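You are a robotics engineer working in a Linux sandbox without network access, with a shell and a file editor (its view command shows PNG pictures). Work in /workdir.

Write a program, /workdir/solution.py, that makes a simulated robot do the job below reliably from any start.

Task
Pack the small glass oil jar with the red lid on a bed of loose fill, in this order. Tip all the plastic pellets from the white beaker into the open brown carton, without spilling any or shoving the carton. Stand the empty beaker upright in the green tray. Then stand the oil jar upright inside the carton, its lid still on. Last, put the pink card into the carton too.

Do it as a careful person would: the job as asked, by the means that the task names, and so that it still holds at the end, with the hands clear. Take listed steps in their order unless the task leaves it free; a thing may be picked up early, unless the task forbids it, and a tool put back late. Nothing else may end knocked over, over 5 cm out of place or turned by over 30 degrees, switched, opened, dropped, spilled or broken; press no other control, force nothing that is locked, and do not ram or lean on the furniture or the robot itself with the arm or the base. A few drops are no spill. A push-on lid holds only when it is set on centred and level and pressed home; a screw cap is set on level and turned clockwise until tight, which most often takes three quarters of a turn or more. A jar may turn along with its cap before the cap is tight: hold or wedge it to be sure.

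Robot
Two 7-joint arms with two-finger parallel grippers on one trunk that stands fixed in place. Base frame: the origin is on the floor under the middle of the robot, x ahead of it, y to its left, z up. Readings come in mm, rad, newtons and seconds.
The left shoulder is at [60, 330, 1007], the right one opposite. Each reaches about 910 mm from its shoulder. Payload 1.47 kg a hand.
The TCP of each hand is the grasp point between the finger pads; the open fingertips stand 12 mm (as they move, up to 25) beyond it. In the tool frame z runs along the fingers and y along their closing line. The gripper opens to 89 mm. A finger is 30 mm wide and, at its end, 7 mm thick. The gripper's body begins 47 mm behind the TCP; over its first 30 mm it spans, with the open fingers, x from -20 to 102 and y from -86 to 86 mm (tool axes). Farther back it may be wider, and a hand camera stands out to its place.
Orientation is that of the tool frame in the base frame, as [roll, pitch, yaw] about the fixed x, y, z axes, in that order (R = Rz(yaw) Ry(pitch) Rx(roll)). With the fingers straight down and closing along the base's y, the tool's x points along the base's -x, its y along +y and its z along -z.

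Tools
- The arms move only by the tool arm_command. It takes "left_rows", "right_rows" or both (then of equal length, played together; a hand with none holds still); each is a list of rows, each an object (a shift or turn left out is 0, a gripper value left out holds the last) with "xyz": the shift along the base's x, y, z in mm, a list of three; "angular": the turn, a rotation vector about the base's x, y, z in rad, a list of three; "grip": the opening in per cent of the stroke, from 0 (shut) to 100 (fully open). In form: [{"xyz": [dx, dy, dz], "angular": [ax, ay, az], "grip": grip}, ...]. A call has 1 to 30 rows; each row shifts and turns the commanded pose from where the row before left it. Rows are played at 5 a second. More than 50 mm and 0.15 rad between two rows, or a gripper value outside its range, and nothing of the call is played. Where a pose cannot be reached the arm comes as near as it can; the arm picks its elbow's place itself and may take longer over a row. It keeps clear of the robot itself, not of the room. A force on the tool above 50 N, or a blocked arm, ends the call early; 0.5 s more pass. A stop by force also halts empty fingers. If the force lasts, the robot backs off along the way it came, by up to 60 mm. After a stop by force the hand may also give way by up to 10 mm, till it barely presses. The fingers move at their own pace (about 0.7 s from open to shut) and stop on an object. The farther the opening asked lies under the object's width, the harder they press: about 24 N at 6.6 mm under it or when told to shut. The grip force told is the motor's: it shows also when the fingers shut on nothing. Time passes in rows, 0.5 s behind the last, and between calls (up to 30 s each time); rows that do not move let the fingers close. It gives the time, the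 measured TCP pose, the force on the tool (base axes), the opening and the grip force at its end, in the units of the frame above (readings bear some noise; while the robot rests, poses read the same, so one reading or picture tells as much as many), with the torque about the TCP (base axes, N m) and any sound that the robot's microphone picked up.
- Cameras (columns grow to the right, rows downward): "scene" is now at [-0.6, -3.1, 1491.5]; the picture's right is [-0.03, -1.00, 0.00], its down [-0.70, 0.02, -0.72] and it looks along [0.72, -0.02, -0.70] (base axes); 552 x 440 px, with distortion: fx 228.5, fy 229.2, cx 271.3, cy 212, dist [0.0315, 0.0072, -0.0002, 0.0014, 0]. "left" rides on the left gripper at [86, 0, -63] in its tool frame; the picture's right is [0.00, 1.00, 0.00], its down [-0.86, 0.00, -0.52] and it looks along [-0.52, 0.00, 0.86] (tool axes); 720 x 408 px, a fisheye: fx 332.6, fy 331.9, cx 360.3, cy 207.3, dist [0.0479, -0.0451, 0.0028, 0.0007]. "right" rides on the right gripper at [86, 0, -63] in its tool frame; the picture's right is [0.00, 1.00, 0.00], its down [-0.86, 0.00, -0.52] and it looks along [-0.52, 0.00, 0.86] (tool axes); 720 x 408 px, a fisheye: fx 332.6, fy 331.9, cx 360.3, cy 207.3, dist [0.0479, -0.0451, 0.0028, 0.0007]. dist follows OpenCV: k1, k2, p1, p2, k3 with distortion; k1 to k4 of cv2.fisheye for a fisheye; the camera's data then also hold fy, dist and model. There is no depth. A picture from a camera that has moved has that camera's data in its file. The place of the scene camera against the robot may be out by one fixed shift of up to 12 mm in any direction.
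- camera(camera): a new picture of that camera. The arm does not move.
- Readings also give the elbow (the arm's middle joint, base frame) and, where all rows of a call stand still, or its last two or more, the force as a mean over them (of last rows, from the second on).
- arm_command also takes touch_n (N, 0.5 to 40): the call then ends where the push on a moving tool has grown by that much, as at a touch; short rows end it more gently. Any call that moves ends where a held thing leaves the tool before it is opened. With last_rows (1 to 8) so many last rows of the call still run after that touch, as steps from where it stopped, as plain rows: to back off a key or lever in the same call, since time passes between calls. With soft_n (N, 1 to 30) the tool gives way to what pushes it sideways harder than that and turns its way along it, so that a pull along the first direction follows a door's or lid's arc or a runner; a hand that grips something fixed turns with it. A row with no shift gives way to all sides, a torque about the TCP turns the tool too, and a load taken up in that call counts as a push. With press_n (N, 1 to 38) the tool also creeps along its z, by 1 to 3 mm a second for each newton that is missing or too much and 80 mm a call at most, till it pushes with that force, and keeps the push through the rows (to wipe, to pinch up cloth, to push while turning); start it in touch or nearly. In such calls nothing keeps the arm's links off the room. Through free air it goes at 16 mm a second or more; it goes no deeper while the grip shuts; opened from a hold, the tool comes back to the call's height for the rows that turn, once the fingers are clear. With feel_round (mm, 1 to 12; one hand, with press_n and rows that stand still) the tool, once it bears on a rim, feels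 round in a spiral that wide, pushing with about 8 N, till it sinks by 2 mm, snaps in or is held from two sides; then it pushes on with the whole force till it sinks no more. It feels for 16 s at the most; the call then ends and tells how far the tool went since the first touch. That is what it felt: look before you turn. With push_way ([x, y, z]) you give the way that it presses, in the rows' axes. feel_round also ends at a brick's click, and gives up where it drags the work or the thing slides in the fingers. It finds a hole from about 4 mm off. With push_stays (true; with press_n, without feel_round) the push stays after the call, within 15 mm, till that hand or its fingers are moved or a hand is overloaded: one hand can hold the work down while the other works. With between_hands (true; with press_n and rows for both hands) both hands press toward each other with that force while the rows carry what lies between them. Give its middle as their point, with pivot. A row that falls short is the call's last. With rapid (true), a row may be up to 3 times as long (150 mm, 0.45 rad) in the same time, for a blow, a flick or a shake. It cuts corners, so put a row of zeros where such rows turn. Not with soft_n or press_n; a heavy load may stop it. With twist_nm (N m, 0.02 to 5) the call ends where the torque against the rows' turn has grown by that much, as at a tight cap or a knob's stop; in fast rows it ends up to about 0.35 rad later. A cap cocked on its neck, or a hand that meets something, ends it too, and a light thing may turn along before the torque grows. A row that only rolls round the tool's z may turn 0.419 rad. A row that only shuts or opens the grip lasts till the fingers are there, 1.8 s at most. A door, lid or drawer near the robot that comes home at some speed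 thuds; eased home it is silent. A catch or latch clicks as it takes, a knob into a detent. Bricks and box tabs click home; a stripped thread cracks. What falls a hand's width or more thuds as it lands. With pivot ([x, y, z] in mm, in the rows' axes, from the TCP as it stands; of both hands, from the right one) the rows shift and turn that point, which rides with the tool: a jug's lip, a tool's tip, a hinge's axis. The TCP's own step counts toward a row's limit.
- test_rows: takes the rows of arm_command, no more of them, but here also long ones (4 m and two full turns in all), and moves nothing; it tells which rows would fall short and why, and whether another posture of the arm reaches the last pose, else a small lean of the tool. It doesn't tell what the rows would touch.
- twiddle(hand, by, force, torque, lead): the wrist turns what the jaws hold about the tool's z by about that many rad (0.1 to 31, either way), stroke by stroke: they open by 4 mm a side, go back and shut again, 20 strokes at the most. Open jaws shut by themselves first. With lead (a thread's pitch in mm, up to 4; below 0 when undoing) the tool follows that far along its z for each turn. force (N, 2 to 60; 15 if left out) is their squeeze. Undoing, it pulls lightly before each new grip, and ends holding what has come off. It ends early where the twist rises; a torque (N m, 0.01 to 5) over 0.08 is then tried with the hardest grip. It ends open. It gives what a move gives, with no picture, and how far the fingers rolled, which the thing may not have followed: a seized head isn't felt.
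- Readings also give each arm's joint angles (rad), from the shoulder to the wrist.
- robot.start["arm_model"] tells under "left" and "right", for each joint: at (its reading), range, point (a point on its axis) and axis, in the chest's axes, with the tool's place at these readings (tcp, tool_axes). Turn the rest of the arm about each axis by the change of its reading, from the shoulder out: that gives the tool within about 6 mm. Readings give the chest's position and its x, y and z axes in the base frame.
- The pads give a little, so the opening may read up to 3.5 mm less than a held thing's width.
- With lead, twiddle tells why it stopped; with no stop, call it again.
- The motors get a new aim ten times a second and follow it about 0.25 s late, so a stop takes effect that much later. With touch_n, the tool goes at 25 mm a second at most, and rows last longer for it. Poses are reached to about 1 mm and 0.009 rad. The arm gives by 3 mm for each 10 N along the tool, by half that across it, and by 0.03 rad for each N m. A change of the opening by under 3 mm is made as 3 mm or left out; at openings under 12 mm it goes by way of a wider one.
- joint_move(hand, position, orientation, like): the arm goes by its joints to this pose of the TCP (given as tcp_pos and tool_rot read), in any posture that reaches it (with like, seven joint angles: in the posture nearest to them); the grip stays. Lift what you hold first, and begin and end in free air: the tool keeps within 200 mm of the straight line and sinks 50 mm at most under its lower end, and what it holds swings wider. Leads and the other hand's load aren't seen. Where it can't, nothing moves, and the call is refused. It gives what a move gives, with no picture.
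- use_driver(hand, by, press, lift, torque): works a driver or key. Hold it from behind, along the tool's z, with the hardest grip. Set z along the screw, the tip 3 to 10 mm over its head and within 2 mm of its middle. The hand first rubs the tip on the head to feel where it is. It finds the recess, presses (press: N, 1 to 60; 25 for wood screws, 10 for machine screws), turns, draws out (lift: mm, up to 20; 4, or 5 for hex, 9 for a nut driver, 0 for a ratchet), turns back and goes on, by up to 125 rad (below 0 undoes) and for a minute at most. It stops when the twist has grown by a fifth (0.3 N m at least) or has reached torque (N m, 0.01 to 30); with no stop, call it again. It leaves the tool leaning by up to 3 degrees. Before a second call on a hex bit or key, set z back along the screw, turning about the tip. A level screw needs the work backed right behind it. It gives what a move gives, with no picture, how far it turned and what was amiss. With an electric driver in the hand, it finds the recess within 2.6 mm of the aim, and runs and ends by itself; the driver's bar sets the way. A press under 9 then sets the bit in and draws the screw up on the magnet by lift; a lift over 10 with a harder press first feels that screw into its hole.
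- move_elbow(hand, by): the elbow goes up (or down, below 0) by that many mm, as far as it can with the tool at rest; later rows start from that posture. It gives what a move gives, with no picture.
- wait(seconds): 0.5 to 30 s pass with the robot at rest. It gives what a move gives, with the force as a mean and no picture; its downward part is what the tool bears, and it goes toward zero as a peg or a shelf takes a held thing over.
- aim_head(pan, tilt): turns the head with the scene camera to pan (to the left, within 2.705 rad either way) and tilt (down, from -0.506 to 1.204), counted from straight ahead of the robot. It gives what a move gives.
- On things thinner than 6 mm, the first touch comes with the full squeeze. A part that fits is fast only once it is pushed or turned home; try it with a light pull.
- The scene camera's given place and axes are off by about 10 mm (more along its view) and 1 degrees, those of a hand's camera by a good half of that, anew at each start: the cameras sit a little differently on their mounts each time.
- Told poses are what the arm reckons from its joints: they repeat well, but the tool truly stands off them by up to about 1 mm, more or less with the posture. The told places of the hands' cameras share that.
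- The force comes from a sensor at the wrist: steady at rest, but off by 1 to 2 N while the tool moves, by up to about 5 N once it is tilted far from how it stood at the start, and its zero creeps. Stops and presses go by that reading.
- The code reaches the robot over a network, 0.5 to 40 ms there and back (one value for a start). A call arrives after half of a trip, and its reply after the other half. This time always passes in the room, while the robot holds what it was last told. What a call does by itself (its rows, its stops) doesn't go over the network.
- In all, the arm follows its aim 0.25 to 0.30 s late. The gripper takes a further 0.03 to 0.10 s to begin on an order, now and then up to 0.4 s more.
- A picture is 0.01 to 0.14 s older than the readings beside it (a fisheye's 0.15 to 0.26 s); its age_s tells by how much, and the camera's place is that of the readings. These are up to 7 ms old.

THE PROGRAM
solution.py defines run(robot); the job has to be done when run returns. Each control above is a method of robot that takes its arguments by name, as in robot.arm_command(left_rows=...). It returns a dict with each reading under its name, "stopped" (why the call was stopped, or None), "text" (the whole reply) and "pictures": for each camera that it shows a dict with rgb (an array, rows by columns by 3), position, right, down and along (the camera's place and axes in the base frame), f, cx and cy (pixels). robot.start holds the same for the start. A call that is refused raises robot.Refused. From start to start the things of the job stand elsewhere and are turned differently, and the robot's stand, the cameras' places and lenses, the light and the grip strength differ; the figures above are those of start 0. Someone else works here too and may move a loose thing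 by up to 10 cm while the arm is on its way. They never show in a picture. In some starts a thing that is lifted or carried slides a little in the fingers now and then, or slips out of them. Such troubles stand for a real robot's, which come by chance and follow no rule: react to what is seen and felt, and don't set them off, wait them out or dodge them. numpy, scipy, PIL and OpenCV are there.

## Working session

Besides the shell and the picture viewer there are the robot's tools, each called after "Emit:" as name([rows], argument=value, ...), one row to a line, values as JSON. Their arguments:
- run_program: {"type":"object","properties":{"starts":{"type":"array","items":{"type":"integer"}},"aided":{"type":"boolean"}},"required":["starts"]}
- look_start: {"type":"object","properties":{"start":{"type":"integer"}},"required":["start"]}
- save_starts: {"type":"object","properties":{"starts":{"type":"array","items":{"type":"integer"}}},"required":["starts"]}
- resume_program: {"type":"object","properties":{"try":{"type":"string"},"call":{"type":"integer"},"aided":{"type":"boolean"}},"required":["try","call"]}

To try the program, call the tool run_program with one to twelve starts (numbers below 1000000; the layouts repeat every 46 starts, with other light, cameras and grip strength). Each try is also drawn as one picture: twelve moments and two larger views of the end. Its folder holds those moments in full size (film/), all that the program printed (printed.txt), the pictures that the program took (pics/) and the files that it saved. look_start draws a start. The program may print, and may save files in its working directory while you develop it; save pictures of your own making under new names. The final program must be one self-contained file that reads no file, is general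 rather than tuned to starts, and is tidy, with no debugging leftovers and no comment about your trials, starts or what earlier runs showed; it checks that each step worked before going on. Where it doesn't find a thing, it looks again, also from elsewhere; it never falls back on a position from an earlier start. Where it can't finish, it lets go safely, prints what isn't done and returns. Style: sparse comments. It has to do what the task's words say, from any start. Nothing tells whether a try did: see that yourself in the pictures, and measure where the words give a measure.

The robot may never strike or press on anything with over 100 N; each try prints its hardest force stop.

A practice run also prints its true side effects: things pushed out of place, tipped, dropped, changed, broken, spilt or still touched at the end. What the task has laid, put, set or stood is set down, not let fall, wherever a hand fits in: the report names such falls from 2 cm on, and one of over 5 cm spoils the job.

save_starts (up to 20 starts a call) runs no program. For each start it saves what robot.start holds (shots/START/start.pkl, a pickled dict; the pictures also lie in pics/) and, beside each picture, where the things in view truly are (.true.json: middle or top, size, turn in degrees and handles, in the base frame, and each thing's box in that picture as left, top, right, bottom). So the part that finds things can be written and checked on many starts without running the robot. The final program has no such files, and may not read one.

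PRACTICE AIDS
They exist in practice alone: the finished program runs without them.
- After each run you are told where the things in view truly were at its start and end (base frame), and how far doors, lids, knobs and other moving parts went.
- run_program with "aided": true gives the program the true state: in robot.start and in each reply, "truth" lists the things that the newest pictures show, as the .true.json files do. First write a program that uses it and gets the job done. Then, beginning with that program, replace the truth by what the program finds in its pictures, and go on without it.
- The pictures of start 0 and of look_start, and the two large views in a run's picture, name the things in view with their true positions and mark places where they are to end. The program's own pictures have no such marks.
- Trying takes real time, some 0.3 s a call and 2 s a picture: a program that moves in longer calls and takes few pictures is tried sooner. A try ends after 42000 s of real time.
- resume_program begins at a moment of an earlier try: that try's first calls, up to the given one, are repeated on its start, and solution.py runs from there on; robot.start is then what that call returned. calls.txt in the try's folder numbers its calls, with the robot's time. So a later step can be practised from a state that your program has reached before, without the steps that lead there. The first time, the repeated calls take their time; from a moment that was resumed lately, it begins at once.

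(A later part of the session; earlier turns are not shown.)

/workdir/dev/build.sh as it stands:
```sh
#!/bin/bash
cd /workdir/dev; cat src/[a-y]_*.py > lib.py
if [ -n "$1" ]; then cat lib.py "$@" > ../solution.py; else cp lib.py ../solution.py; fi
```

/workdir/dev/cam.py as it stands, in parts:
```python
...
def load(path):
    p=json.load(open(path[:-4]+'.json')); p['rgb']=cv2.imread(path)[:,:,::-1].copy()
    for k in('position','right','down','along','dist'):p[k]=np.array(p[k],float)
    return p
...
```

```bash
cd /workdir/dev; cat src/e_job.py
```

```text
# ---------------------------------------------------------------- the job

POURER, PACKER = "right", "left"

# The beaker is held from the side, this high above its foot and with the tool dipping so.
BEAKER_HOLD, BEAKER_DIP = 72.0, 12 * DEG
BEAKER_BALLS = np.vstack([np.c_[circle(33, 8, 119), np.full(8, 12)], np.c_[circle(28, 8, 11), np.full(8, 12)],
                          [(0, 0, 44, 41), (0, 0, 86, 43)]])
# Tilt and height of the lip while pouring, and how far ahead of the lip the pellets settle.
POUR_ARC, POUR_THROW = [(0, 1010), (35, 968), (70, 917), (90, 892), (132, 870)], 60.0
JAR_HOLD = 99.0
JAR_BALLS = np.array([(0, 0, z, 30) for z in (26, 55, 84)], float)
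# The card is slid until its middle lies this far inside the bench's edge.
CARD_REST = 12.0
LAY_WIDTH = 22.0
# The opening at which the jaws hold each thing.
HOLDS = {"beaker": (80.5, 88.0), "jar": (51.0, 60.0), "card": (0.7, 6.0)}


@dataclass
class Pinch(Route):
    """A way to take the card: its reach, span, roll and skew, and its far edge and its bulk in the tool's axes."""
    kind: tuple = ()
    far: np.ndarray = None
    load: np.ndarray = None


def carried(balls, hold, rot):
    """Balls about a thing's foot, as seen from a tool that holds it so high."""
    return np.c_[(balls[:, :3] - UP * hold) @ rot, balls[:, 3]]


BEAKER_LOAD = carried(BEAKER_BALLS + (2, 0, 0, 0), BEAKER_HOLD, tool(0, BEAKER_DIP))


def apart(first, second):
    return norm(first.pos - second.pos) + 100 * abs(wrap(first.yaw - second.yaw, np.pi))


class Job(Body):
    def __init__(self, robot):
        super().__init__(robot)
        self.poured = False
        self.bed = None
        self.jar_grasp = None
        self.pinch = None
        self.lay_costs = {}
        self.origins = {}

    def survey(self):
        """Find the bench and all five things."""
        self.bench = find_bench(View(self.robot.start["pictures"]["scene"]))
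        if not self.bench:
            raise Trouble("the bench is not to be seen")
        for hand in OTHER:
            self.notice(self.develop(hand, self.robot.start["pictures"][hand]))
        self.stand_by(POURER, self.bench.world([400, 200, 0]))
        self.notice(self.look(POURER))
        view, _ = self.look_down(PACKER, self.bench.world([45, 260, 0]), 430)
        side = Place(self.bench.world([0, 260, 0]), self.bench.yaw - np.pi / 2)
        score, side = find_edge(view, side, np.arange(-280, 240, 4), np.arange(-45, 45, 1.0), [0])
        print("   side", round(score, 2), side.pos @ heading(-45 * DEG))
        if score > 0.15:
            self.bench = Place(side.world([260, 0, 0]), self.bench.yaw)
        self.trace_front(view, 200)
        self.stand_by(PACKER, self.bench.world([200, 250, 0]))
        self.notice(self.look(PACKER))
        for name in ("carton", "tray", "beaker", "jar", "card"):
            if name not in self.things:
                self.search(name, list(OTHER))

    def trace_front(self, view, x):
        """Sharpen the line of the bench's front edge about this spot; gives whether it showed."""
        score, edge = find_edge(view, Place(self.bench.world([x, 0, 0]), self.bench.yaw), np.arange(-170, 171, 3),
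                                np.arange(-40, 40, 0.5), np.arange(-3, 3.1, 0.25) * DEG)
        print("   edge", round(score, 2), edge.yaw / DEG, edge.pos @ heading(45 * DEG))
        if score > 0.15:
            self.bench = Place(edge.world([-x, 0, 0]), edge.yaw)
        return score > 0.15

    # Taking and putting

    def approach(self, hand, name, stages):
        """Bring the open hand around a thing, looking on the way and following the thing if it was moved."""
        for _ in range(4):
            planned = self.things[name].pos
            keys = self.begin(hand, stages())
            drift = self.see(name, hand).pos - planned
            if norm(drift) < 10:
                break
        for last, key in zip(keys, keys[1:-1]):
            if last is not keys[0]:
                drift = self.see(name, hand).pos - planned
            if norm(drift) > 14:
                raise Trouble(f"the {name} was moved")
            self.exits[hand].append(replace(last, pos=last.pos + drift))
            self.move(hand, [self.exits[hand][-1], replace(key, pos=key.pos + drift)], step=16)
        return keys[-1]

    def holds(self, hand, name):
        return HOLDS[name][0] < self.width(hand) < HOLDS[name][1]

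    def lift(self, hand, name, squeeze, top):
        """Shut the jaws on a thing, raise it to the key's height and check that it came along."""
        opening = self.width(hand)
        self.grip(hand, squeeze)
        if not self.holds(hand, name):
            self.grip(hand, opening)
            raise Trouble(f"the jaws missed the {name}")
        pos, rot = self.aims[hand]
        self.held[hand], self.origins[hand] = name, [replace(top, pos=level(pos, top.pos[2])), Key(pos, rot)] + self.exits[hand]
        self.move(hand, [Key(pos + UP * 12, rot)], step=4)
        self.move(hand, self.origins[hand][:1], step=16)
        self.exits[hand] = []
        if not self.holds(hand, name):
            raise Trouble(f"the {name} slipped out")

    def take(self, hand, name, stages, squeeze):
        self.grip(hand, 89)
        self.search(name, [hand, OTHER[hand]])
        self.lift(hand, name, squeeze, self.approach(hand, name, stages))

    def hover(self, hand, name, stages, free):
        """Go over the carton or the tray, and follow it if it was moved meanwhile."""
        for _ in range(4):
            planned = self.things[name]
            keys = self.begin(hand, stages(), free)
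            now = self.search(name, [OTHER[hand]])
            if apart(now, planned) < max(8, 1.5 * now.doubt):
                return keys
        raise Trouble(f"the {name} does not keep its place")

    def lower(self, hand, z, force):
        """Go down until a touch, which is to come with the TCP near this height; gives how far above it came."""
        pos, rot = self.aims[hand]
        self.exits[hand] = [Key(pos, rot)]
        self.move(hand, [Key(level(pos, z + 42), rot)], step=16)
        for _ in range(3):
            height = self.aims[hand][0][2]
            if not self.move(hand, [Key(level(pos, z - 16), rot)], step=1.8, touch_n=force):
                raise Trouble("nothing was felt underneath")
            if self.aims[hand][0][2] < z + 12 or height - self.aims[hand][0][2] < 2.5:
                break
        return self.aims[hand][0][2] - z

    def release(self, hand, opening, keys):
        """Open the jaws and withdraw along the keys, of which the first is where the hand was to be."""
        offset = self.aims[hand][0] - keys[0].pos
        self.grip(hand, opening)
        self.held[hand] = None
        self.exits[hand] = [replace(key, pos=key.pos + offset) for key in keys[:0:-1]]
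        self.leave(hand)

    # The beaker

    def beaker_grasps(self):
        foot, routes = self.things["beaker"].pos, []
        for yaw in self.headings(POURER, foot, 90, 10):
            rot, way = tool(yaw, BEAKER_DIP), heading(yaw)
            pos = foot + UP * BEAKER_HOLD - 2 * way
            near = pos - 75 * rot[:, 2]
            routes.append(Route([Key(near - 20 * way + UP * 130, rot), Key(near, rot),
                                 Key(pos - 34 * rot[:, 2], rot, skip=("beaker",)), Key(pos, rot, skip=("beaker",)),
                                 Key(pos + UP * 160, rot, load=BEAKER_LOAD, skip=("beaker", "bench"))]))
        return routes

    def pours(self):
        """Ways to tip the beaker about its lip and back, for a bed in the carton's farther half if may be."""
        carton, routes = self.things["carton"], []
        shoulder = self.arms[POURER].points[0]
        for end in (-1, 1):
            bed = carton.world([66 * end, 0, 0])
            cost = 0.3 + (norm(shoulder - carton.pos) - norm(shoulder - bed)) / 200
            for yaw in self.headings(POURER, bed, 75, 15):
                for side in (-1, 1):
                    ahead = heading(yaw)
                    way = side * np.cross(ahead, UP)
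                    lip = bed - POUR_THROW * way
                    if np.any(abs(carton.local(lip)[:2]) > CARTON[:2] / 2 - 44):
                        continue
                    keys = []
                    for tilt, z in POUR_ARC + POUR_ARC[-2::-1]:
                        spin = turn(ahead * side * tilt * DEG)
                        pos = level(lip, z) - spin @ (UP * (BEAKER_H - BEAKER_HOLD) + BEAKER_R * way + 2 * ahead)
                        keys.append(Key(pos, spin @ tool(yaw, BEAKER_DIP), load=BEAKER_LOAD, skip=("beaker",)))
                    routes.append(Route(keys, cost))
        return routes

    def beaker_stands(self):
        tray, routes = self.things["tray"], []
        for spot in ((0, 0), (-50, 0), (50, 0), (-50, -20), (-50, 20), (50, -20), (50, 20)):
            foot = tray.world([*spot, FLOOR])
            for yaw in self.headings(POURER, foot, 45, 15):
                rot = tool(yaw, BEAKER_DIP)
                pos = foot + UP * BEAKER_HOLD - 2 * heading(yaw)
                near = pos - 75 * rot[:, 2]
                routes.append(Route([Key(pos + UP * 160, rot, load=BEAKER_LOAD, skip=("beaker",)),
                                     Key(pos, rot, skip=("beaker",)), Key(near, rot, skip=("beaker",)),
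                                     Key(near + UP * 140, rot, skip=("beaker",))], norm(np.array(spot) / (130, 40))))
        return routes

    def take_beaker(self):
        def stages():
            return [self.beaker_grasps()] + ([] if self.poured else [self.pours()]) + [self.beaker_stands()]

        if not self.held[POURER]:
            self.take(POURER, "beaker", stages, 77)

    def pour(self):
        self.take_beaker()
        self.look(POURER)
        keys = self.hover(POURER, "carton", lambda: [self.pours(), self.beaker_stands()], False)
        self.look(POURER)
        self.exits[POURER] = keys[:1]
        self.move(POURER, keys[1:3], step=8, swivel=0.07)
        self.exits[POURER] = keys[:3]
        self.move(POURER, keys[3:len(POUR_ARC)], step=4, swivel=0.035)
        self.call("wait", seconds=1.0)
        self.leave(POURER)
        self.look(POURER)
        self.poured = True

    def stand_beaker(self):
        self.take_beaker()
        self.stand_by(PACKER, self.things["tray"].pos)
        keys = self.hover(POURER, "tray", lambda: [self.beaker_stands()], True)
        self.look(POURER)
        if self.lower(POURER, keys[1].pos[2], 3) > 22:
            raise Trouble("the beaker meets something above the tray's floor")
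        self.things["beaker"] = Place(level(keys[1].pos, BENCH_Z + FLOOR), doubt=np.inf)
        self.release(POURER, 89, keys[1:])
        foot = self.search("beaker", [POURER, PACKER]).pos
        if np.any(abs(self.things["tray"].local(foot)[:2]) > TRAY[:2] / 2 - 30):
            raise Trouble("the beaker is not in the tray")

    # The jar

    def jar_grasps(self, dip, roll):
        foot, routes = self.things["jar"].pos, []
        load = carried(JAR_BALLS, JAR_HOLD, tool(0, dip, roll))
        for yaw in self.headings(PACKER, foot, 90, 15):
            rot = tool(yaw, dip, roll)
            pos = foot + UP * JAR_HOLD
            routes.append(Route([Key(pos - 130 * rot[:, 2] + UP * 30, rot), Key(pos - 64 * rot[:, 2], rot),
                                 Key(pos, rot, skip=("jar",)), Key(pos + UP * 150, rot, 56, load, ("jar", "bench"))]))
        return routes

    def jar_stands(self, dip, roll):
        foot, routes = self.things["carton"].world(self.bed), []
        load = carried(JAR_BALLS, JAR_HOLD, tool(0, dip, roll))
        for yaw in self.headings(PACKER, foot, 90, 15):
            rot = tool(yaw, dip, roll)
            pos = foot + UP * JAR_HOLD
            routes.append(Route([Key(pos + UP * 140, rot, 56, load, ("jar",)), Key(pos, rot, 76, load, ("jar", "bench")),
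                                 Key(pos - 70 * rot[:, 2], rot, 76, skip=("jar",)),
                                 Key(pos - 110 * rot[:, 2] + UP * 30, rot, 76, skip=("jar",))]))
        return routes

    def jar_stages(self):
        """The grasp and the setting down, with the tool as upright as reach and room allow."""
        options = []
        for dip in np.array([90, 70, 50, 30]) * DEG:
            for roll in (0, np.pi):
                best = self.plan(PACKER, [self.jar_grasps(dip, roll), self.jar_stands(dip, roll)])
                if best:
                    options.append((best[0] + 0.6 * np.cos(dip), dip, roll))
            if options and min(options)[0] < 0.8:
                break
        if not options:
            raise Trouble("the jar is out of reach")
        self.jar_grasp = min(options)[1:]
        return [self.jar_grasps(*self.jar_grasp), self.jar_stands(*self.jar_grasp)]

    def carton_floor(self, hand, colours):
        """Look into the carton from above: the points of its floor and what the picture shows there."""
        for _ in range(3):
            aimed = self.things["carton"]
            view, seen = self.look_down(hand, aimed.pos, 390)
            if "carton" in seen and apart(self.things["carton"], aimed) < 25:
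                points = grid(Place(np.zeros(3)), np.arange(-134, 135, 2.0), np.arange(-94, 95, 2.0)) + UP * (FLOOR + 5)
                return points, np.nan_to_num(view.sample(colours(view), self.things["carton"].world(points)))
        raise Trouble("the carton does not show from above")

    def find_bed(self):
        """The spot of the carton's floor that the pellets cover best."""
        points, grey = self.carton_floor(PACKER, lambda view: view.blue > -0.17)
        cover = cv2.GaussianBlur(grey, (0, 0), 11, borderType=cv2.BORDER_CONSTANT)
        cover[np.any(abs(points[..., :2]) > CARTON[:2] / 2 - 48, -1)] = 0
        print("   bed", cover.max(), points.reshape(-1, 3)[cover.argmax()], grey.sum() * 4)
        if cover.max() < 0.15:
            raise Trouble("no bed of pellets shows in the carton")
        self.bed = level(points.reshape(-1, 3)[cover.argmax()], FLOOR + 9)

    def pack_jar(self):
        if not self.held[PACKER]:
            self.stand_by(POURER, self.things["carton"].pos)
            if self.bed is None:
                self.find_bed()
            self.take(PACKER, "jar", self.jar_stages, 0)
        self.look(PACKER)
        keys = self.hover(PACKER, "carton", lambda: [self.jar_stands(*self.jar_grasp)], False)
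        self.look(PACKER)
        rise = self.lower(PACKER, keys[1].pos[2], 5)
        foot = level(keys[1].pos, BENCH_Z + self.bed[2])
        self.things["jar"] = Place(foot, doubt=np.inf)
        self.release(PACKER, 76, keys[1:])
        lean = norm(self.see("jar", PACKER).pos - foot) / JAR_H
        print("   jar rise", rise, "lean", lean / DEG)

    # The card

    def card_pinches(self, card):
        """Ways to take the card by its faces where it hangs over, near the end away from the hand's camera."""
        inward, pinches = heading(self.bench.yaw + np.pi / 2), []
        for side, roll, skew in product(range(4), (-90, 90), (0, 15, 30)):
            reach, span = CARD[side % 2], CARD[1 - side % 2]
            square = tool(card.yaw + side * np.pi / 2, 0, roll * DEG)
            rot = square @ turn([0, skew * DEG, 0])
            way = rot[:, 2]
            if min(square[:, 2] @ inward, way @ inward) < 0.4:
                continue
            middle = card.pos + UP * (CARD[2] + 0.3)
            edge = middle - square @ (span / 2 - 24, 0, reach / 2)
            free = -6 - self.bench.local(edge + np.outer((-15, 15), rot[:, 0]))[:, 1].max()
            depth = min(28, free / (way @ inward))
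            if depth < 10:
                continue
            pos = edge + (depth - tip_length(0)) * way
            face = [(x, 0, z) for x in np.linspace(-1, 1, 5) * (span / 2 - 4) for z in np.linspace(-1, 1, 4) * (reach / 2 - 4)]
            load = np.c_[(middle + face @ square.T - pos) @ rot, np.full(len(face), 4)]
            near = pos - (depth + 25) * way
            keys = [Key(near + 15 * way + UP * 130, rot, 30), Key(near + UP * 70, rot, 30), Key(near, rot, 30),
                    Key(pos, rot, 30, touching=True), Key(pos + UP * 190, rot, 0, touching=True)]
            far = (middle + square[:, 2] * reach / 2 - pos) @ rot
            pinches.append(Pinch(keys, (28 - depth) / 50, (reach, span, roll, skew), far, load))
        return pinches

    def card_lays(self, pinch):
        """Ways to set the card on its far edge, leaning so that it lies down on the carton's free floor."""
        carton, jar, routes = self.things["carton"], self.things["jar"], []
        reach, span, roll, skew = pinch.kind
        for x, y, yaw in product(np.arange(-110, 111, 22), np.arange(-72, 73, 24), carton.yaw + np.arange(12) * np.pi / 6):
            foot = carton.world([x, y, FLOOR])
            flat = Place(foot - reach / 2 * heading(yaw), yaw)
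            if (np.any(abs(carton.local(flat.world(slab(reach, span, 0)))[:, :2]) > CARTON[:2] / 2 - 14)
                    or box(flat, (reach, span, 1))(level(jar.pos, foot[2])) < JAR_R + 16):
                continue
            for first, last in ((58, 26), (70, 26), (70, 42)) if reach < span else ((95, 40), (112, 40), (112, 58), (112, 76)):
                rot = tool(yaw, np.arcsin(first / reach), roll * DEG) @ turn([0, skew * DEG, 0])
                pos = foot - rot @ pinch.far
                # The lower finger lets the card's near edge down and passes beyond it before the hand rises.
                steep = tool(yaw, 85 * DEG, roll * DEG) @ turn([0, 15 * DEG, 0])
                aside = np.cross(UP, heading(yaw))
                tips = (foot + aside * ((pos + tip_length(0) * rot[:, 2] - foot) @ aside) + UP * (last + 4)
                        - heading(yaw) * (np.sqrt((reach + 9) ** 2 - last ** 2) - LAY_WIDTH / 2))
                clear = tips - tip_length(LAY_WIDTH) * steep[:, 2]
                routes.append(Route([Key(pos + UP * 170, rot, 0, pinch.load), Key(pos, rot, LAY_WIDTH, pinch.load, ("bench",)),
                                     Key(clear, steep, LAY_WIDTH, skip=("bench",), step=4),
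                                     Key(clear + UP * 200, steep, LAY_WIDTH, skip=("bench",))], (last - 26) / 40))
        return routes

    def choose_pinch(self, card):
        """The best pinch of a card that lies so, its cost including the laying down; None if there is none."""
        pinches = []
        for pinch in self.card_pinches(card):
            if pinch.kind not in self.lay_costs:
                self.lay_costs[pinch.kind] = (self.plan(POURER, [self.card_lays(pinch)]) or [np.inf])[0]
            pinches.append(replace(pinch, cost=pinch.cost + self.lay_costs[pinch.kind]))
        best = self.plan(POURER, [[pinch for pinch in pinches if pinch.cost < np.inf]])
        return best and replace(best[3][0], cost=best[0])

    def card_paths(self):
        """Paths of the card's middle to the bench's edge with their costs, best first."""
        card, bench = self.things["card"], self.bench
        walls = [box(self.things["carton"], CARTON), box(self.things["tray"], TRAY)]
        corners = card.world(slab(*(CARD - 4)[:2], 1)) - card.pos
        rim = np.linspace(corners[[0, 1, 3, 2]], corners[[1, 3, 2, 0]], 8).reshape(-1, 3)
        start_x, start_y, _ = bench.local(card.pos)
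        paths = []
        for x in np.r_[start_x, np.arange(150, 700, 25)]:
            vias = [(start_x, start_y), (x, start_y)] + list(product(start_x + np.arange(-80, 81, 40), (25, 60, 110, 160)))
            for via in vias:
                path = np.array([card.pos, bench.world([*via, 0]), bench.world([x, CARD_REST, 0])])
                swept = np.linspace(path[:-1], path[1:], 14, axis=1).reshape(-1, 1, 3) + rim
                gaps = np.min([wall(swept).min(1) for wall in walls], 0)
                if gaps.min() > min(gaps[0] - 1, 5):
                    paths.append((norm(np.diff(path, axis=0)).sum() / 300 + np.maximum(0, 1 - gaps / 25).mean(), path))
        return sorted(paths, key=lambda entry: entry[0])

    def card_slides(self, path):
        """Ways for the shut fingertips to take the card along that path, pressing on its inner half."""
        routes = []
        for along, twist, lean in product((0, -18, 18), np.arange(8) * np.pi / 4, (0, -22, 22)):
            offset = turn(UP * self.bench.yaw) @ (along, 15, 0)
            rot = tool(self.bench.yaw + twist, (90 + lean) * DEG)
            tips = self.things["card"].local(path[0] + offset + slab(30, 14, 0) @ tool(self.bench.yaw + twist, np.pi / 2).T)
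            if np.all(abs(tips[:, :2]) < CARD[:2] / 2 - 3):
                reach = offset + UP * CARD[2] - rot @ (-15 * np.sign(lean), 0, tip_length(0))
                keys = [Key(spot + reach, rot, 0, skip=("bench",)) for spot in path]
                high, low, end = (replace(keys[i], pos=keys[i].pos + UP * z) for i, z in ((0, 150), (0, 35), (-1, 150)))
                routes.append(Route([high, low, *keys, end], abs(along) / 150 + abs(lean) / 80))
        return routes

    def choose_slide(self):
        """The slides along the best path that ends where the card can be pinched."""
        pinches, best, least, tries = {}, None, np.inf, 0
        for cost, path in self.card_paths():
            if cost + 1.0 > least or tries > 25:
                break
            goal = tuple(path[-1])
            if goal not in pinches:
                short = path[-1] + 4 * heading(self.bench.yaw + np.pi / 2)
                pinches[goal] = self.choose_pinch(Place(short, self.things["card"].yaw))
            if pinches[goal] and cost + pinches[goal].cost + 0.25 < least:
                routes = self.card_slides(path)
                slide, tries = self.plan(POURER, [routes]), tries + 1
                if slide and cost + pinches[goal].cost + slide[0] < least:
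                    best, least = routes, cost + pinches[goal].cost + slide[0]
        if not best:
            raise Trouble("there is no way to slide the card to the edge")
        return best

    def slide_card(self):
        self.grip(POURER, 0)
        planned = self.things["card"]
        keys = self.begin(POURER, [self.choose_slide()])
        self.exits[POURER] = keys[:1]
        self.move(POURER, keys[1:2], step=20)
        self.move(POURER, [replace(keys[2], pos=keys[2].pos + UP * 8)], step=8)
        if apart(self.see("card", POURER), planned) > 10:
            raise Trouble("the card was moved")
        if not self.shift(POURER, -UP * 16, step=1.2, touch_n=3):
            raise Trouble("the fingers did not feel the card")
        self.shift(POURER, -UP * 2.5, step=1)
        z = self.aims[POURER][0][2]
        self.exits[POURER] = []
        try:
            self.move(POURER, [replace(key, pos=level(key.pos, z)) for key in keys[3:-1]], step=5)
        finally:
            pos, rot = self.aims[POURER]
            self.exits[POURER] = [Key(pos + UP * 150, rot), Key(pos + UP * 15, rot)]
        self.leave(POURER)

    def card_at_edge(self):
        """Look at the card and the edge; gives the pinch for it if it can be pinched there."""
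        x = self.bench.local(self.things["card"].pos)[0]
        view, seen = self.look_down(POURER, self.bench.world([x, 45, 0]), 320)
        if "card" not in seen or not self.trace_front(view, x):
            raise Trouble("the card or the bench's edge does not show")
        card = self.things["card"]
        print("   card", self.bench.local(card.pos), wrap(card.yaw - self.bench.yaw, np.pi) / DEG)
        return self.choose_pinch(card)

    def take_card(self):
        self.stand_by(PACKER, self.things["carton"].pos)
        self.search("card", [POURER, PACKER])
        self.lay_costs = {}
        for _ in range(5):
            self.pinch = self.card_at_edge()
            if self.pinch:
                break
            self.slide_card()
        else:
            raise Trouble("the card does not follow the fingers")
        print("   pinch", self.pinch.kind, self.pinch.far, self.pinch.cost)
        self.grip(POURER, 30)
        planned = self.things["card"]
        keys = self.begin(POURER, [[self.pinch]])
        if apart(self.see("card", POURER), planned) > 12:
            raise Trouble("the card was moved")
        self.exits[POURER] = keys[:3]
        self.move(POURER, keys[1:3], step=20)
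        if self.move(POURER, keys[3:4], step=4, touch_n=5):
            raise Trouble("the fingers met something before the card")
        self.lift(POURER, "card", 0, keys[-1])

    def pack_card(self):
        if not self.held[POURER]:
            self.take_card()
        self.look(POURER)
        keys = self.hover(POURER, "carton", lambda: [self.card_lays(self.pinch)], True)
        self.look(POURER)
        if not self.holds(POURER, "card"):
            raise Trouble("the card slipped out")
        rise = self.lower(POURER, keys[1].pos[2], 2)
        print("   card rise", rise)
        if rise > 28:
            raise Trouble("the card meets something above the carton's floor")
        self.release(POURER, LAY_WIDTH, keys[1:])
        _, pink = self.carton_floor(POURER, lambda view: view.mask("pink"))
        print("   pink", pink.sum() * 4 / (CARD[0] * CARD[1]))

    # Seeing it through

    def recover(self):
        """Note what was lost from the hands, and bring both into free air."""
        for hand in OTHER:
            self.call("wait", seconds=0.5)
            if self.held[hand] and not self.holds(hand, self.held[hand]):
                self.held[hand] = None
            try:
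                self.leave(hand)
            except Trouble:
                self.exits[hand] = []

    def persist(self, step):
        for left in range(5, -1, -1):
            try:
                return step()
            except Trouble as trouble:
                print(f"{step.__name__}: {trouble}")
                self.recover()
                if not left:
                    raise


def run(robot):
    job = Job(robot)
    steps = [(job.survey, "finding the things"), (job.pour, "tipping the pellets into the carton"),
             (job.stand_beaker, "standing the beaker in the tray"), (job.pack_jar, "standing the jar in the carton"),
             (job.pack_card, "putting the card into the carton")]
    try:
        while steps:
            print("==", steps[0][1], job.state["t"])
            job.persist(steps[0][0])
            steps.pop(0)
    except Trouble as trouble:
        print(f"Stopped, as {trouble}. Not done: {'; '.join(what for _, what in steps)}.")
    else:
        print("Done.")
```

```bash
cd /workdir/dev; cat dbg.py fake.py t20.py sum.sh x7.py v.py; ls ../runs | tail -30; ls ../shots | wc -l
```

```text
# ---- debugging hooks (practice only)
import time as _t, builtins as _b
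np.set_printoptions(precision=1, suppress=True, linewidth=200)
_N = {'carton': 'packing carton', 'tray': 'tray', 'card': 'lot card', 'jar': 'oil jar', 'beaker': 'pellet beaker'}
_R = {v: k for k, v in _N.items()}
_notice, _begin, _call, _plan = Body.notice, Body.begin, Body.call, Arm.plan
_count = [0]; _last = {}
_f = open("dbg.txt", "w")
def print(*a):
    _b.print(*a, file=_f, flush=True)
    if not str(a[0]).startswith(("   ", "==")): _b.print(*a)
def _c(self, control, **a):
    try: r = _call(self, control, **a)
    finally: _count[0] += 1
    for x in r.get("truth") or []:
        n = _R.get(x["name"])
        if not n: continue
        c = np.array(x["centre"], float); tilt = x.get("tilt", 0)
        h = [k for k in OTHER if self.held[k] == n]
        if h:
            p, R = self.pose(h[0]); rel = (c - p) @ R; last = _last.get("in" + n)
            if last is None or norm(rel - last) > 2.5: print("   INHAND", _count[0], n, rel, "tilt", tilt, "tooltilt", round(float(np.arcsin(R[2, 2]) / DEG)), round(float(np.arcsin(R[2, 1]) / DEG)), "w", self.width(h[0])); _last["in" + n] = rel
        elif n in _last and (norm(c - _last[n][0]) > 2.5 or abs(tilt - _last[n][1]) > 2):
            print("   MOVED", _count[0], control, n, c - _last[n][0], "to", c, "tilt", tilt, "yaw", x.get("yaw"))
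        _last[n] = c, tilt
    if r.get("stopped"): print("   stop", _count[0], control, r["stopped"][:150].replace("the force on the tool changed by as much as was asked", "TOUCH").split("; the commanded")[0])
    extra = [l for l in r["text"].split("\n") if any(w in l.lower() for w in ("sound", "heard", "thud", "microph"))]
    if extra: print("   text", _count[0], extra)
    if control == "arm_command" and any("grip" in row for k in a if k.endswith("_rows") for row in a[k]):
        h = "left" if "left_rows" in a else "right"
        print("   grip", _count[0], h, r[h + "_gripper_width"], r[h + "_grasp_force"], r[h + "_force"], r[h + "_tcp_pos"])
    return r
def _n(self, view, *a):
    t = _t.process_time(); seen = _notice(self, view, *a)
    T = {x['name']: x for x in self.state.get("truth", []) or []}
    out = []
    for n in seen:
        p = self.things[n]; tr = T.get(_N[n])
        out.append(f"{n} {(p.pos - tr['centre'])[:2]}" + (f" tilt{tr['tilt']}" if tr.get('tilt') else "") if tr else f"{n} {p.pos[:2]}")
    print(f"   look {_count[0]} t={self.state['t']:.0f} from {view.pos.round()}", *out)
    return seen
def _p(self, stages, room, now, free, rng):
    t = _t.process_time(); b = _plan(self, stages, room, now, free, rng)
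    print("   plan", [len(s) for s in stages], None if not b else (round(float(b[0]), 2), "direct" if b[1] is None else b[1].round(1).tolist()), f"({_t.process_time() - t:.1f}s)")
    return b
Body.notice, Body.call, Arm.plan = _n, _c, _p
import pickle as _pk
_persist = Job.persist
def _ps(self, step):
    _pk.dump((_count[0], {k: ({n: (p.pos, p.yaw, p.doubt) for n, p in v.items()} if k == "things" else (v.pos, v.yaw) if k == "bench" and v else v) for k, v in self.__dict__.items() if k in ("things", "bench", "mounts", "finger_shots", "white", "poured", "bed", "jar_grasp", "held")}), open(f"state_{step.__name__}.pkl", "wb"))
    print("   step", step.__name__, "at call", _count[0])
    return _persist(self, step)
Job.persist = _ps
_call2 = Body.call
def _j(self, control, **a):
    q0 = self.posture(a["hand"]) if control == "joint_move" else None
    r = _call2(self, control, **a)
    if control == "joint_move":
        d = self.posture(a["hand"]) - a["like"]
        if abs(d).max() > 0.15: print("   JM", _count[0], a["hand"], "from", q0.round(2).tolist(), "like", np.round(a["like"], 2).tolist(), "got", self.posture(a["hand"]).round(2).tolist())
    return r
Body.call = _j
def resumed(robot, folder, step):
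    n, d = _pk.load(open(f"/workdir/runs/{folder}/state_{step}.pkl", "rb"))
    class R:
        start = dict(robot.start, pictures=_pk.load(open("/workdir/shots/0/start.pkl", "rb"))["pictures"])
    job = Job(R); job.robot = robot; _count[0] = n
    for k, v in d.items():
        setattr(job, k, {n: Place(*p) for n, p in v.items()} if k == "things" else Place(*v) if k == "bench" else v)
    return job
"""Kinematic stand-in: perfect sight, no physics."""
import lib;from lib import *;import cam
N={'carton':'packing carton','tray':'tray','card':'lot card','jar':'oil jar','beaker':'pellet beaker'}
class FakeRobot:
    class Refused(Exception):pass
    def __init__(s,n):
        s.start=cam.start(n);s.arms={h:Arm(s.start,h) for h in OTHER};s.q={h:np.array(s.start[h+'_joint angles']) for h in OTHER};s.w={h:88.8 for h in OTHER};s.t=0
    def reply(s,**k):
        r=dict(stopped=None,text='',t=s.t);r.update(k)
        for h in OTHER:
            p,R,_,_=s.arms[h].links(s.q[h][None]);r[h+'_tcp_pos']=p[0];r[h+'_tool_rot']=Rotation.from_matrix(R[0]).as_euler('xyz');r[h+'_joint angles']=s.q[h];r[h+'_gripper_width']=s.w[h]
        return r
    def wait(s,seconds):s.t+=seconds;return s.reply()
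    def joint_move(s,hand,position,orientation,like):
        s.t+=abs(s.q[hand]-like).max()/.75+.5;s.q[hand]=np.array(like);return s.reply()
    def arm_command(s,left_rows=None,right_rows=None,**k):
        h='left' if left_rows else 'right';a=s.arms[h];p,R,_,_=a.links(s.q[h][None])
        for row in left_rows or right_rows:
            if 'grip' in row:s.w[h]=row['grip']*.888
            p=p+row.get('xyz',np.zeros(3));R=turn(row.get('angular',np.zeros(3)))@R
            s.q[h]=a.solve(s.q[h][None],p,R,3)[0][0];s.t+=.2
        s.t+=.5
        return s.reply()
def setup(n):
    r=FakeRobot(n);j=Job(r);T=cam.truth(n)
    b=find_bench(View(r.start['pictures']['scene']));ax,ay=heading(-45*DEG),heading(45*DEG)
    y=round((b.world([300,0,0])@ay+10-35)/50)*50+35;x=round((b.world([0,250,0])@ax+20-13)/50)*50+13
    for t in cam.alltruth(n):
        if t['name']=='brass contact' and abs(t['yaw']+142)<1.5:d=np.array(t['centre'])-(742,64,727);x=113+d@ax;y=235+d@ay
    j.bench=Place(level(x*ax+y*ay,720),-45*DEG)
    j.things={k:Place(level(T[v]['centre'],720),0. if k in('jar','beaker') else T[v]['yaw']*DEG,3.) for k,v in N.items()}
    return j
from fake import *
import sys,time
np.set_printoptions(precision=1,suppress=True,linewidth=200)
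log=[]
_b=Body.begin
def begin(self,hand,stages,free=True):
    t=time.time();best=self.plan(hand,stages,free)
    if not best:raise Trouble('no way '+str([len(s) for s in stages])+sys._getframe(1).f_code.co_name)
    keys=best[3][0].keys;a=self.arms[hand];room=self.room(hand)
    q=(self.posture(hand) if best[1] is None else best[1])[None];gap=99
    for k in keys:
        p,R,_,_=a.links(q);n=8
        for i in range(1,n+1):
            q,_=a.solve(q,p+(k.pos-p)*i/n,turn(turn_between(R,k.rot)*i/n)@R,3);gap=min(gap,a.clearance(q,k,room)[0])
    if len(keys)>1:log.append(f'{best[0]:.1f}/{gap:.0f}'+('' if best[1] is None else 'j'))
    if best[1] is None:self.move(hand,keys[:1])
    elif not self.transfer(hand,best[1],keys[0]):log.append('NOSWING');return begin(self,hand,stages,free)
    return keys
Body.begin=begin
def one(s,shake=0):
    j=setup(s);log.clear();R,L='right','left';rng=np.random.default_rng(s+shake);t=time.time()
    try:
        j.stand_by(R,j.bench.world([400,200,0]));j.stand_by(L,j.bench.world([200,250,0]))
        log.append('grasp');k=j.begin(R,[j.beaker_grasps(),j.pours(),j.beaker_stands()]);j.move(R,k[1:]);j.held[R]='beaker'
        log.append('pour');k=j.begin(R,[j.pours(),j.beaker_stands()],False);j.move(R,k[1:])
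        tilt=k[3].rot@k[0].rot.T@UP;c=j.things['carton'];bed=c.local(k[3].pos+tilt*(58+POUR_THROW));j.bed=level(bed,13)
        j.stand_by(L,j.things['tray'].pos)
        log.append('stand');k=j.begin(R,[j.beaker_stands()]);j.move(R,k[1:]);j.held[R]=None;j.things['beaker']=Place(level(k[1].pos,724))
        j.stand_by(R,c.pos)
        log.append('jar');k=j.begin(L,j.jar_stages());j.move(L,k[1:]);j.held[L]='jar';log.append(str(np.array(j.jar_grasp)/DEG))
        k=j.begin(L,[j.jar_stands(*j.jar_grasp)],False);j.move(L,k[1:]);j.held[L]=None;j.things['jar']=Place(c.world(j.bed))
        j.stand_by(L,c.pos)
        log.append('slide');j.grip(R,0);c0=j.things['card'];k=j.begin(R,[j.choose_slide()]);j.move(R,k[1:]);c1=Place(c0.pos+level(k[-2].pos-k[2].pos,0)+4*heading(45*DEG),c0.yaw)
        log.append(f'{j.bench.local(c0.pos)[:2].round()}>{j.bench.local(c1.pos)[0]:.0f} th{wrap(c0.yaw-j.bench.yaw,np.pi)/DEG:.0f} lean{np.arccos(min(1,-k[0].rot[2,2]))/DEG:.0f}')
        p=j.choose_pinch(c1);log.append(f'pinch{p.kind[0]:.0f},{p.kind[2]},{p.kind[3]}');k=j.begin(R,[[p]]);j.move(R,k[1:]);j.grip(R,0);j.held[R]='card'
        log.append('lay');k=j.begin(R,[j.card_lays(p)]);j.move(R,k[1:]);log.append(f'h{(k[1].rot@turn([0,-p.kind[3]*DEG,0]))[2,2]*-p.kind[0]:.0f}>{k[2].pos[2]-724-4-24:.0f}')
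    except Trouble as e:log.append('FAIL '+str(e))
    print(s,*log,f'{j.robot.t:.0f}s cpu {time.time()-t:.0f}',flush=True)
if __name__=='__main__':
    for s in eval(sys.argv[1]):one(s)
#!/bin/bash
# summary of a try
for d in /workdir/runs/$1_start*; do echo "--- $(basename $d)"; grep -E "${2:-MOVED|INHAND|rise|bed|pink|^[a-z]|   card|text|JM|pinch|side|stop}" $d/dbg.txt | grep -v "TOUCH" | cut -c1-${3:-150}; done

def run(robot):
    np.set_printoptions(precision=2)
    job = resumed(robot, "020_start1", "pack_card"); arm = job.arms["right"]
    a = job.posture("right"); b = np.array([-0.82, 1.16, 0.55, 2.25, -1.83, -1.03, -1.62])
    def go(x):
        p, R, pts, _ = arm.links(x[None])
        try:
            r = job.call("joint_move", hand="right", position=p[0].tolist(), orientation=Rotation.from_matrix(R[0]).as_euler("xyz").tolist(), like=x.tolist())
            g = job.posture("right")
            print("   X like", x, "got", g, "d %.2f" % norm(g - x), "elbow", pts[0, 3].round(), r["right_elbow"], r["stopped"], "wrist", pts[0, 5].round(), r["text"].split("chest axes")[-1].split("\n")[2:])
        except Trouble as e: print("   X", x, e)
    for t in (0.2, 0.4, 0.6, 0.8, 1.0): go(a + t * (b - a))
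import sys,cv2,numpy as np
from cam import grid
cols=int(sys.argv[1]); sc=float(sys.argv[2])
ims=[cv2.imread(f) for f in sys.argv[3:]]
H=max(i.shape[0] for i in ims);W=max(i.shape[1] for i in ims)
out=[]
for f,i in zip(sys.argv[3:],ims):
    o=np.zeros((H,W,3),np.uint8);o[:i.shape[0],:i.shape[1]]=i
    o=cv2.resize(o,None,fx=sc,fy=sc,interpolation=cv2.INTER_AREA if sc<1 else cv2.INTER_CUBIC)
    cv2.putText(o,f.split('/')[-1][:-4],(3,14),0,.5,(0,255,255),1);out.append(o)
cv2.imwrite('/workdir/dev/o.png',grid(out,cols))
009_start17
009_start4
010_start0
011_start0
012_start0
013_start0
013_start1
013_start2
013_start3
014_start0
014_start1
014_start2
014_start3
014_start4
014_start5
015_start0
015_start1
015_start4
015_start5
016_start0
017_start4
018_start4
019_start4
020_start1
020_start3
020_start4
020_start5
020_start6
020_start7
021_start1
52
```

```bash
cd /workdir/dev; cat >> cam.py <<'EOF'

def alltruth(s):
    return [t for c in ('scene','left','right') for t in json.load(open(f'/workdir/shots/{s}/pics/000_{c}.true.json'))['things']]
EOF
./build.sh; export OMP_NUM_THREADS=1 OPENBLAS_NUM_THREADS=1; (timeout 560 python t20.py "range(0,46,2)" > a.txt 2>&1 &  timeout 560 python t20.py "range(1,46,2)" > b.txt 2>&1; wait); cat a.txt b.txt | sort -n
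```

```text
0 grasp 0.8/33j pour 0.4/29 stand 0.2/22 jar 0.2/25 [ 90. 180.] 0.1/28 slide 0.1/38 [450.  38.]>450 th4 lean0 pinch76,-90,0 2.6/32 lay 2.0/12j h70>42 102s cpu 19
1 grasp 0.8/29j pour 0.4/29 stand 0.2/22 jar 0.2/25 [70.  0.] 0.1/28 slide 0.3/25 [307.  65.]>350 th-90 lean0 pinch127,-90,30 3.2/42j lay 2.6/14j h112>76 101s cpu 22
2 grasp 1.0/33j pour 0.5/27 stand 0.2/22 jar 0.6/23j [ 70. 180.] 0.1/27 slide 0.1/53 [396.  92.]>396 th8 lean0 pinch76,90,0 2.9/32j lay 1.7/12 h70>42 110s cpu 18
3 grasp 0.8/33j pour 0.4/33 stand 0.2/22 jar 0.4/25j [ 90. 180.] 0.1/28 slide 0.1/37 [342.  41.]>475 th-24 lean0 pinch76,-90,0 2.8/33j lay 2.0/12j h70>42 103s cpu 19
4 grasp 0.8/33j pour 0.3/32 stand 0.2/23 jar 0.5/25j [ 70. 180.] 0.1/27 slide 0.1/52 [531.  97.]>531 th78 lean0 pinch127,90,0 3.2/40j lay 2.4/14 h112>76 107s cpu 20
5 grasp 1.9/25j pour 1.5/15 stand 0.2/22 jar 0.3/25 [90.  0.] 0.1/28 slide 0.1/39 [442.  68.]>442 th43 lean0 pinch76,90,15 3.6/33j lay 2.9/6j h70>42 103s cpu 20
6 grasp 0.7/26 pour 0.4/30 stand 0.2/24 jar 0.1/25 [ 90. 180.] 0.0/28 slide 0.1/33 [352.  70.]>475 th73 lean0 pinch127,-90,0 2.6/25 lay 2.1/17 h112>76 97s cpu 23
7 grasp 0.8/25j pour 0.3/28 stand 0.2/24 jar 0.2/25 [90.  0.] 0.1/27 slide 0.1/51 [487.  59.]>450 th29 lean0 pinch76,90,0 3.1/30j lay 2.0/12 h70>42 95s cpu 19
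8 grasp 1.5/33 pour 1.3/16 stand 0.2/24 jar 0.2/25 [ 90. 180.] 0.0/27 slide 0.1/43 [279.  70.]>425 th60 lean0 pinch127,-90,30 2.9/43 FAIL the right hand fell short 81s cpu 22
9 grasp 0.8/33j pour 0.3/32 stand 0.1/24 jar 0.2/25 [70.  0.] 0.1/27 slide 0.1/42 [407.  58.]>407 th-62 lean0 pinch127,-90,0 2.2/33 lay 1.6/15 h112>58 105s cpu 25
10 grasp 1.8/33j pour 1.3/15 stand 0.1/24 jar 0.4/25j [ 90. 180.] 0.0/28 slide 0.1/39 [331.  44.]>331 th0 lean0 pinch76,-90,15 2.6/33j lay 1.6/14j h70>42 101s cpu 20
11 grasp 1.7/27j pour 1.2/16 stand 0.1/24 jar 0.1/25 [ 90. 180.] 0.0/28 slide 0.1/35 [307.  65.]>375 th-90 lean0 pinch127,90,0 3.1/38j lay 2.1/19j h112>76 101s cpu 19
12 grasp 0.8/29j pour 0.3/28 stand 0.2/23 jar 0.2/25 [ 90. 180.] 0.1/28 slide 0.1/48 [409.  66.]>409 th20 lean0 pinch76,90,0 2.8/33j lay 1.7/12 h70>42 103s cpu 16
13 grasp 0.7/33j pour 0.3/29 stand 0.1/24 jar 0.2/25 [ 90. 180.] 0.1/28 slide 0.1/43 [423.  86.]>423 th-6 lean0 pinch76,-90,15 2.9/33j lay 2.3/10j h70>42 98s cpu 20
14 grasp 0.8/28j pour 0.3/30 stand 0.2/24 jar 0.2/25 [70.  0.] 0.1/28 slide 0.1/40 [353.  49.]>353 th82 lean0 pinch127,-90,0 2.7/43j lay 1.7/16 h112>58 103s cpu 21
15 grasp 1.7/26j pour 1.3/16 stand 0.1/24 jar 0.2/25 [ 70. 180.] 0.1/28 slide 0.1/50 [401.  61.]>401 th62 lean0 pinch127,-90,30 3.3/43 lay 2.9/14j h112>76 99s cpu 21
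16 grasp 0.9/33j pour 0.4/25 stand 0.2/24 jar 0.2/25 [90.  0.] 0.1/27 slide 0.1/42 [437.  49.]>437 th20 lean0 pinch76,90,0 2.8/33j lay 2.1/12j h70>42 102s cpu 19
17 grasp 0.8/33j pour 0.3/29 stand 0.1/24 jar 0.2/25 [ 90. 180.] 0.1/28 slide 0.1/39 [354.   9.]>354 th-42 lean0 pinch127,90,15 2.9/23 lay 2.3/14 h112>76 99s cpu 19
18 grasp 0.8/33j pour 0.3/29 stand 0.2/24 jar 0.2/25 [70.  0.] 0.1/28 slide 0.1/46 [433.  58.]>433 th21 lean0 pinch76,90,0 3.2/33j lay 2.2/9 h70>42 98s cpu 17
19 grasp 0.8/33j pour 0.3/32 stand 0.1/24 jar 0.1/25 [ 90. 180.] 0.0/28 slide 0.2/36 [272. 159.]>272 th-85 lean0 pinch127,-90,30 3.2/40j lay 2.6/14j h112>76 103s cpu 23
20 grasp 0.8/33j pour 0.3/29 stand 0.2/24 jar 0.2/25 [70.  0.] 0.1/28 slide 0.1/44 [368.  61.]>368 th-87 lean0 pinch127,90,0 3.3/45j lay 2.3/17 h112>76 102s cpu 20
21 grasp 0.8/33j pour 0.3/28 stand 0.1/24 jar 0.4/25j [ 90. 180.] 0.1/28 slide 0.1/39 [431.  68.]>431 th-53 lean0 pinch127,90,15 3.0/39j lay 2.3/14 h112>76 100s cpu 23
22 grasp 0.7/33j pour 0.3/28 stand 0.1/24 jar 0.2/24 [90.  0.] 0.1/28 slide 0.2/51 [391. 215.]>391 th-3 lean0 pinch76,-90,15 2.3/33 lay 1.8/13j h70>42 102s cpu 18
23 grasp 0.8/33j pour 0.4/29 stand 0.2/22 jar 0.2/25 [70.  0.] 0.1/28 slide 0.3/23 [306.  65.]>350 th-90 lean0 pinch127,-90,15 2.5/44 lay 2.6/14j h112>76 95s cpu 20
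24 grasp 1.7/32 pour 1.3/15 stand 0.2/23 jar 0.2/25 [ 90. 180.] 0.1/28 slide 0.1/41 [246.  51.]>500 th-30 lean0 pinch76,-90,0 2.5/28j lay 2.0/12j h70>42 94s cpu 21
25 grasp 0.9/25j pour 0.4/29 stand 0.2/23 jar 0.1/25 [ 90. 180.] 0.1/28 slide 0.1/43 [407.  50.]>407 th26 lean0 pinch76,90,0 2.7/33j lay 1.9/12j h70>42 98s cpu 18
26 grasp 0.8/33j pour 0.3/30 stand 0.1/24 jar 0.2/25 [90.  0.] 0.0/28 slide 0.1/41 [358.  73.]>358 th-90 lean0 pinch127,-90,30 3.0/42j lay 2.4/15j h112>76 98s cpu 21
27 grasp 0.4/32 pour 0.3/30 stand 0.1/24 jar 0.7/18 [50.  0.] 0.2/22 slide 0.1/36 [199.  63.]>300 th75 lean0 pinch127,-90,30 3.3/45j lay 2.6/14j h112>76 91s cpu 24
28 grasp 0.6/32 pour 0.4/28 stand 0.2/23 jar 0.2/25 [90.  0.] 0.1/28 slide 0.1/62 [341. 151.]>341 th-83 lean0 pinch127,-90,30 2.5/39 lay 2.4/15j h112>76 92s cpu 23
29 grasp 0.8/33j pour 0.3/29 stand 0.2/24 jar 0.2/25 [ 90. 180.] 0.1/28 slide 0.4/35 [366. 245.]>400 th10 lean22 pinch76,90,0 3.0/33j lay 1.7/12 h70>42 105s cpu 26
30 grasp 0.7/33j pour 0.3/28 stand 0.2/23 jar 0.2/25 [70.  0.] 0.1/28 slide 0.1/99 [353.  67.]>353 th-4 lean0 pinch76,-90,15 2.3/33 lay 1.8/13j h70>42 97s cpu 18
31 grasp 0.8/33j pour 0.3/30 stand 0.1/24 jar 0.2/25 [70.  0.] 0.1/28 slide 0.1/42 [341.  40.]>341 th79 lean0 pinch127,-90,30 3.2/45j lay 2.4/15j h112>76 103s cpu 21
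32 grasp 0.8/32j pour 0.3/30 stand 0.1/24 jar 0.5/25j [90.  0.] 0.1/28 slide 0.1/44 [366.  68.]>400 th88 lean0 pinch127,-90,0 2.8/31j lay 1.9/16j h112>58 106s cpu 20
33 grasp 0.8/29j pour 0.3/32 stand 0.1/24 jar 0.1/25 [ 90. 180.] 0.0/28 slide 0.2/31 [307.  65.]>375 th-90 lean0 pinch127,-90,0 2.7/44j lay 1.7/15 h112>58 101s cpu 17
34 grasp 1.7/29j pour 1.2/16 stand 0.1/24 jar 0.4/25j [ 90. 180.] 0.1/28 slide 0.1/35 [264.  32.]>325 th12 lean0 pinch76,90,0 2.9/33 lay 2.0/12j h70>42 102s cpu 18
35 grasp 0.8/33j pour 0.3/30 stand 0.1/24 jar 0.2/25 [90.  0.] 0.1/28 slide 0.1/36 [334. 119.]>334 th83 lean0 pinch127,-90,30 3.2/44j lay 2.6/14j h112>76 104s cpu 21
36 grasp 1.7/29j pour 1.3/15 stand 0.2/24 jar 0.2/25 [ 90. 180.] 0.1/28 slide 0.1/43 [480.  48.]>480 th18 lean0 pinch76,90,0 2.4/33 lay 1.9/12 h70>42 99s cpu 14
37 grasp 0.8/33j pour 0.3/31 stand 0.1/24 jar 0.2/25 [ 90. 180.] 0.0/28 slide 0.1/45 [348.  44.]>348 th15 lean0 pinch76,90,0 2.9/33j lay 1.7/12 h70>42 101s cpu 15
38 grasp 0.8/33j pour 0.3/32 stand 0.2/24 jar 0.1/25 [90.  0.] 0.0/27 slide 0.1/43 [429.  39.]>475 th-23 lean0 pinch76,-90,0 2.7/33j lay 2.0/12j h70>42 102s cpu 19
39 grasp 1.7/29j pour 1.1/17 stand 0.1/24 jar 0.2/25 [ 90. 180.] 0.1/29 slide 0.1/57 [470.  48.]>470 th6 lean0 pinch76,90,15 2.7/33j lay 1.7/12 h70>42 94s cpu 17
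40 grasp 1.2/33j pour 0.7/23 stand 0.2/22 jar 0.2/25 [70.  0.] 0.1/26 slide 0.2/23 [150.  82.]>300 th11 lean0 pinch76,90,0 2.9/33j lay 2.0/12j h70>42 105s cpu 17
41 grasp 1.0/29j pour 0.5/27 stand 0.1/24 jar 0.2/25 [90.  0.] 0.0/28 slide 0.1/28 [205. -12.]>275 th20 lean0 pinch76,90,15 3.7/25j lay 2.7/7j h70>42 107s cpu 18
42 grasp 1.9/26j pour 1.4/15 stand 0.2/23 jar 0.2/25 [ 90. 180.] 0.1/28 slide 0.1/33 [307.  65.]>400 th-90 lean0 pinch127,-90,0 2.2/41 lay 2.1/19j h112>76 96s cpu 22
43 grasp 1.8/32j pour 1.4/16 stand 0.2/22 jar 0.2/25 [90.  0.] 0.1/27 slide 0.1/39 [461.  56.]>461 th10 lean0 pinch76,90,0 2.7/33j lay 1.8/12 h70>42 102s cpu 14
44 grasp 0.8/27j pour 0.3/32 stand 0.2/24 jar 0.2/25 [ 90. 180.] 0.1/28 slide 0.1/37 [307.  15.]>307 th-90 lean0 pinch127,-90,30 3.2/42j lay 2.6/14j h112>76 100s cpu 19
45 grasp 0.8/29j pour 0.3/31 stand 0.1/24 jar 0.2/25 [70.  0.] 0.0/28 slide 0.6/34 [367. 246.]>400 th9 lean22 pinch76,90,0 2.9/33j lay 2.1/12j h70>42 105s cpu 25
```

```bash
cd /workdir/dev; ./build.sh dbg.py
```

```text
(no output)
```

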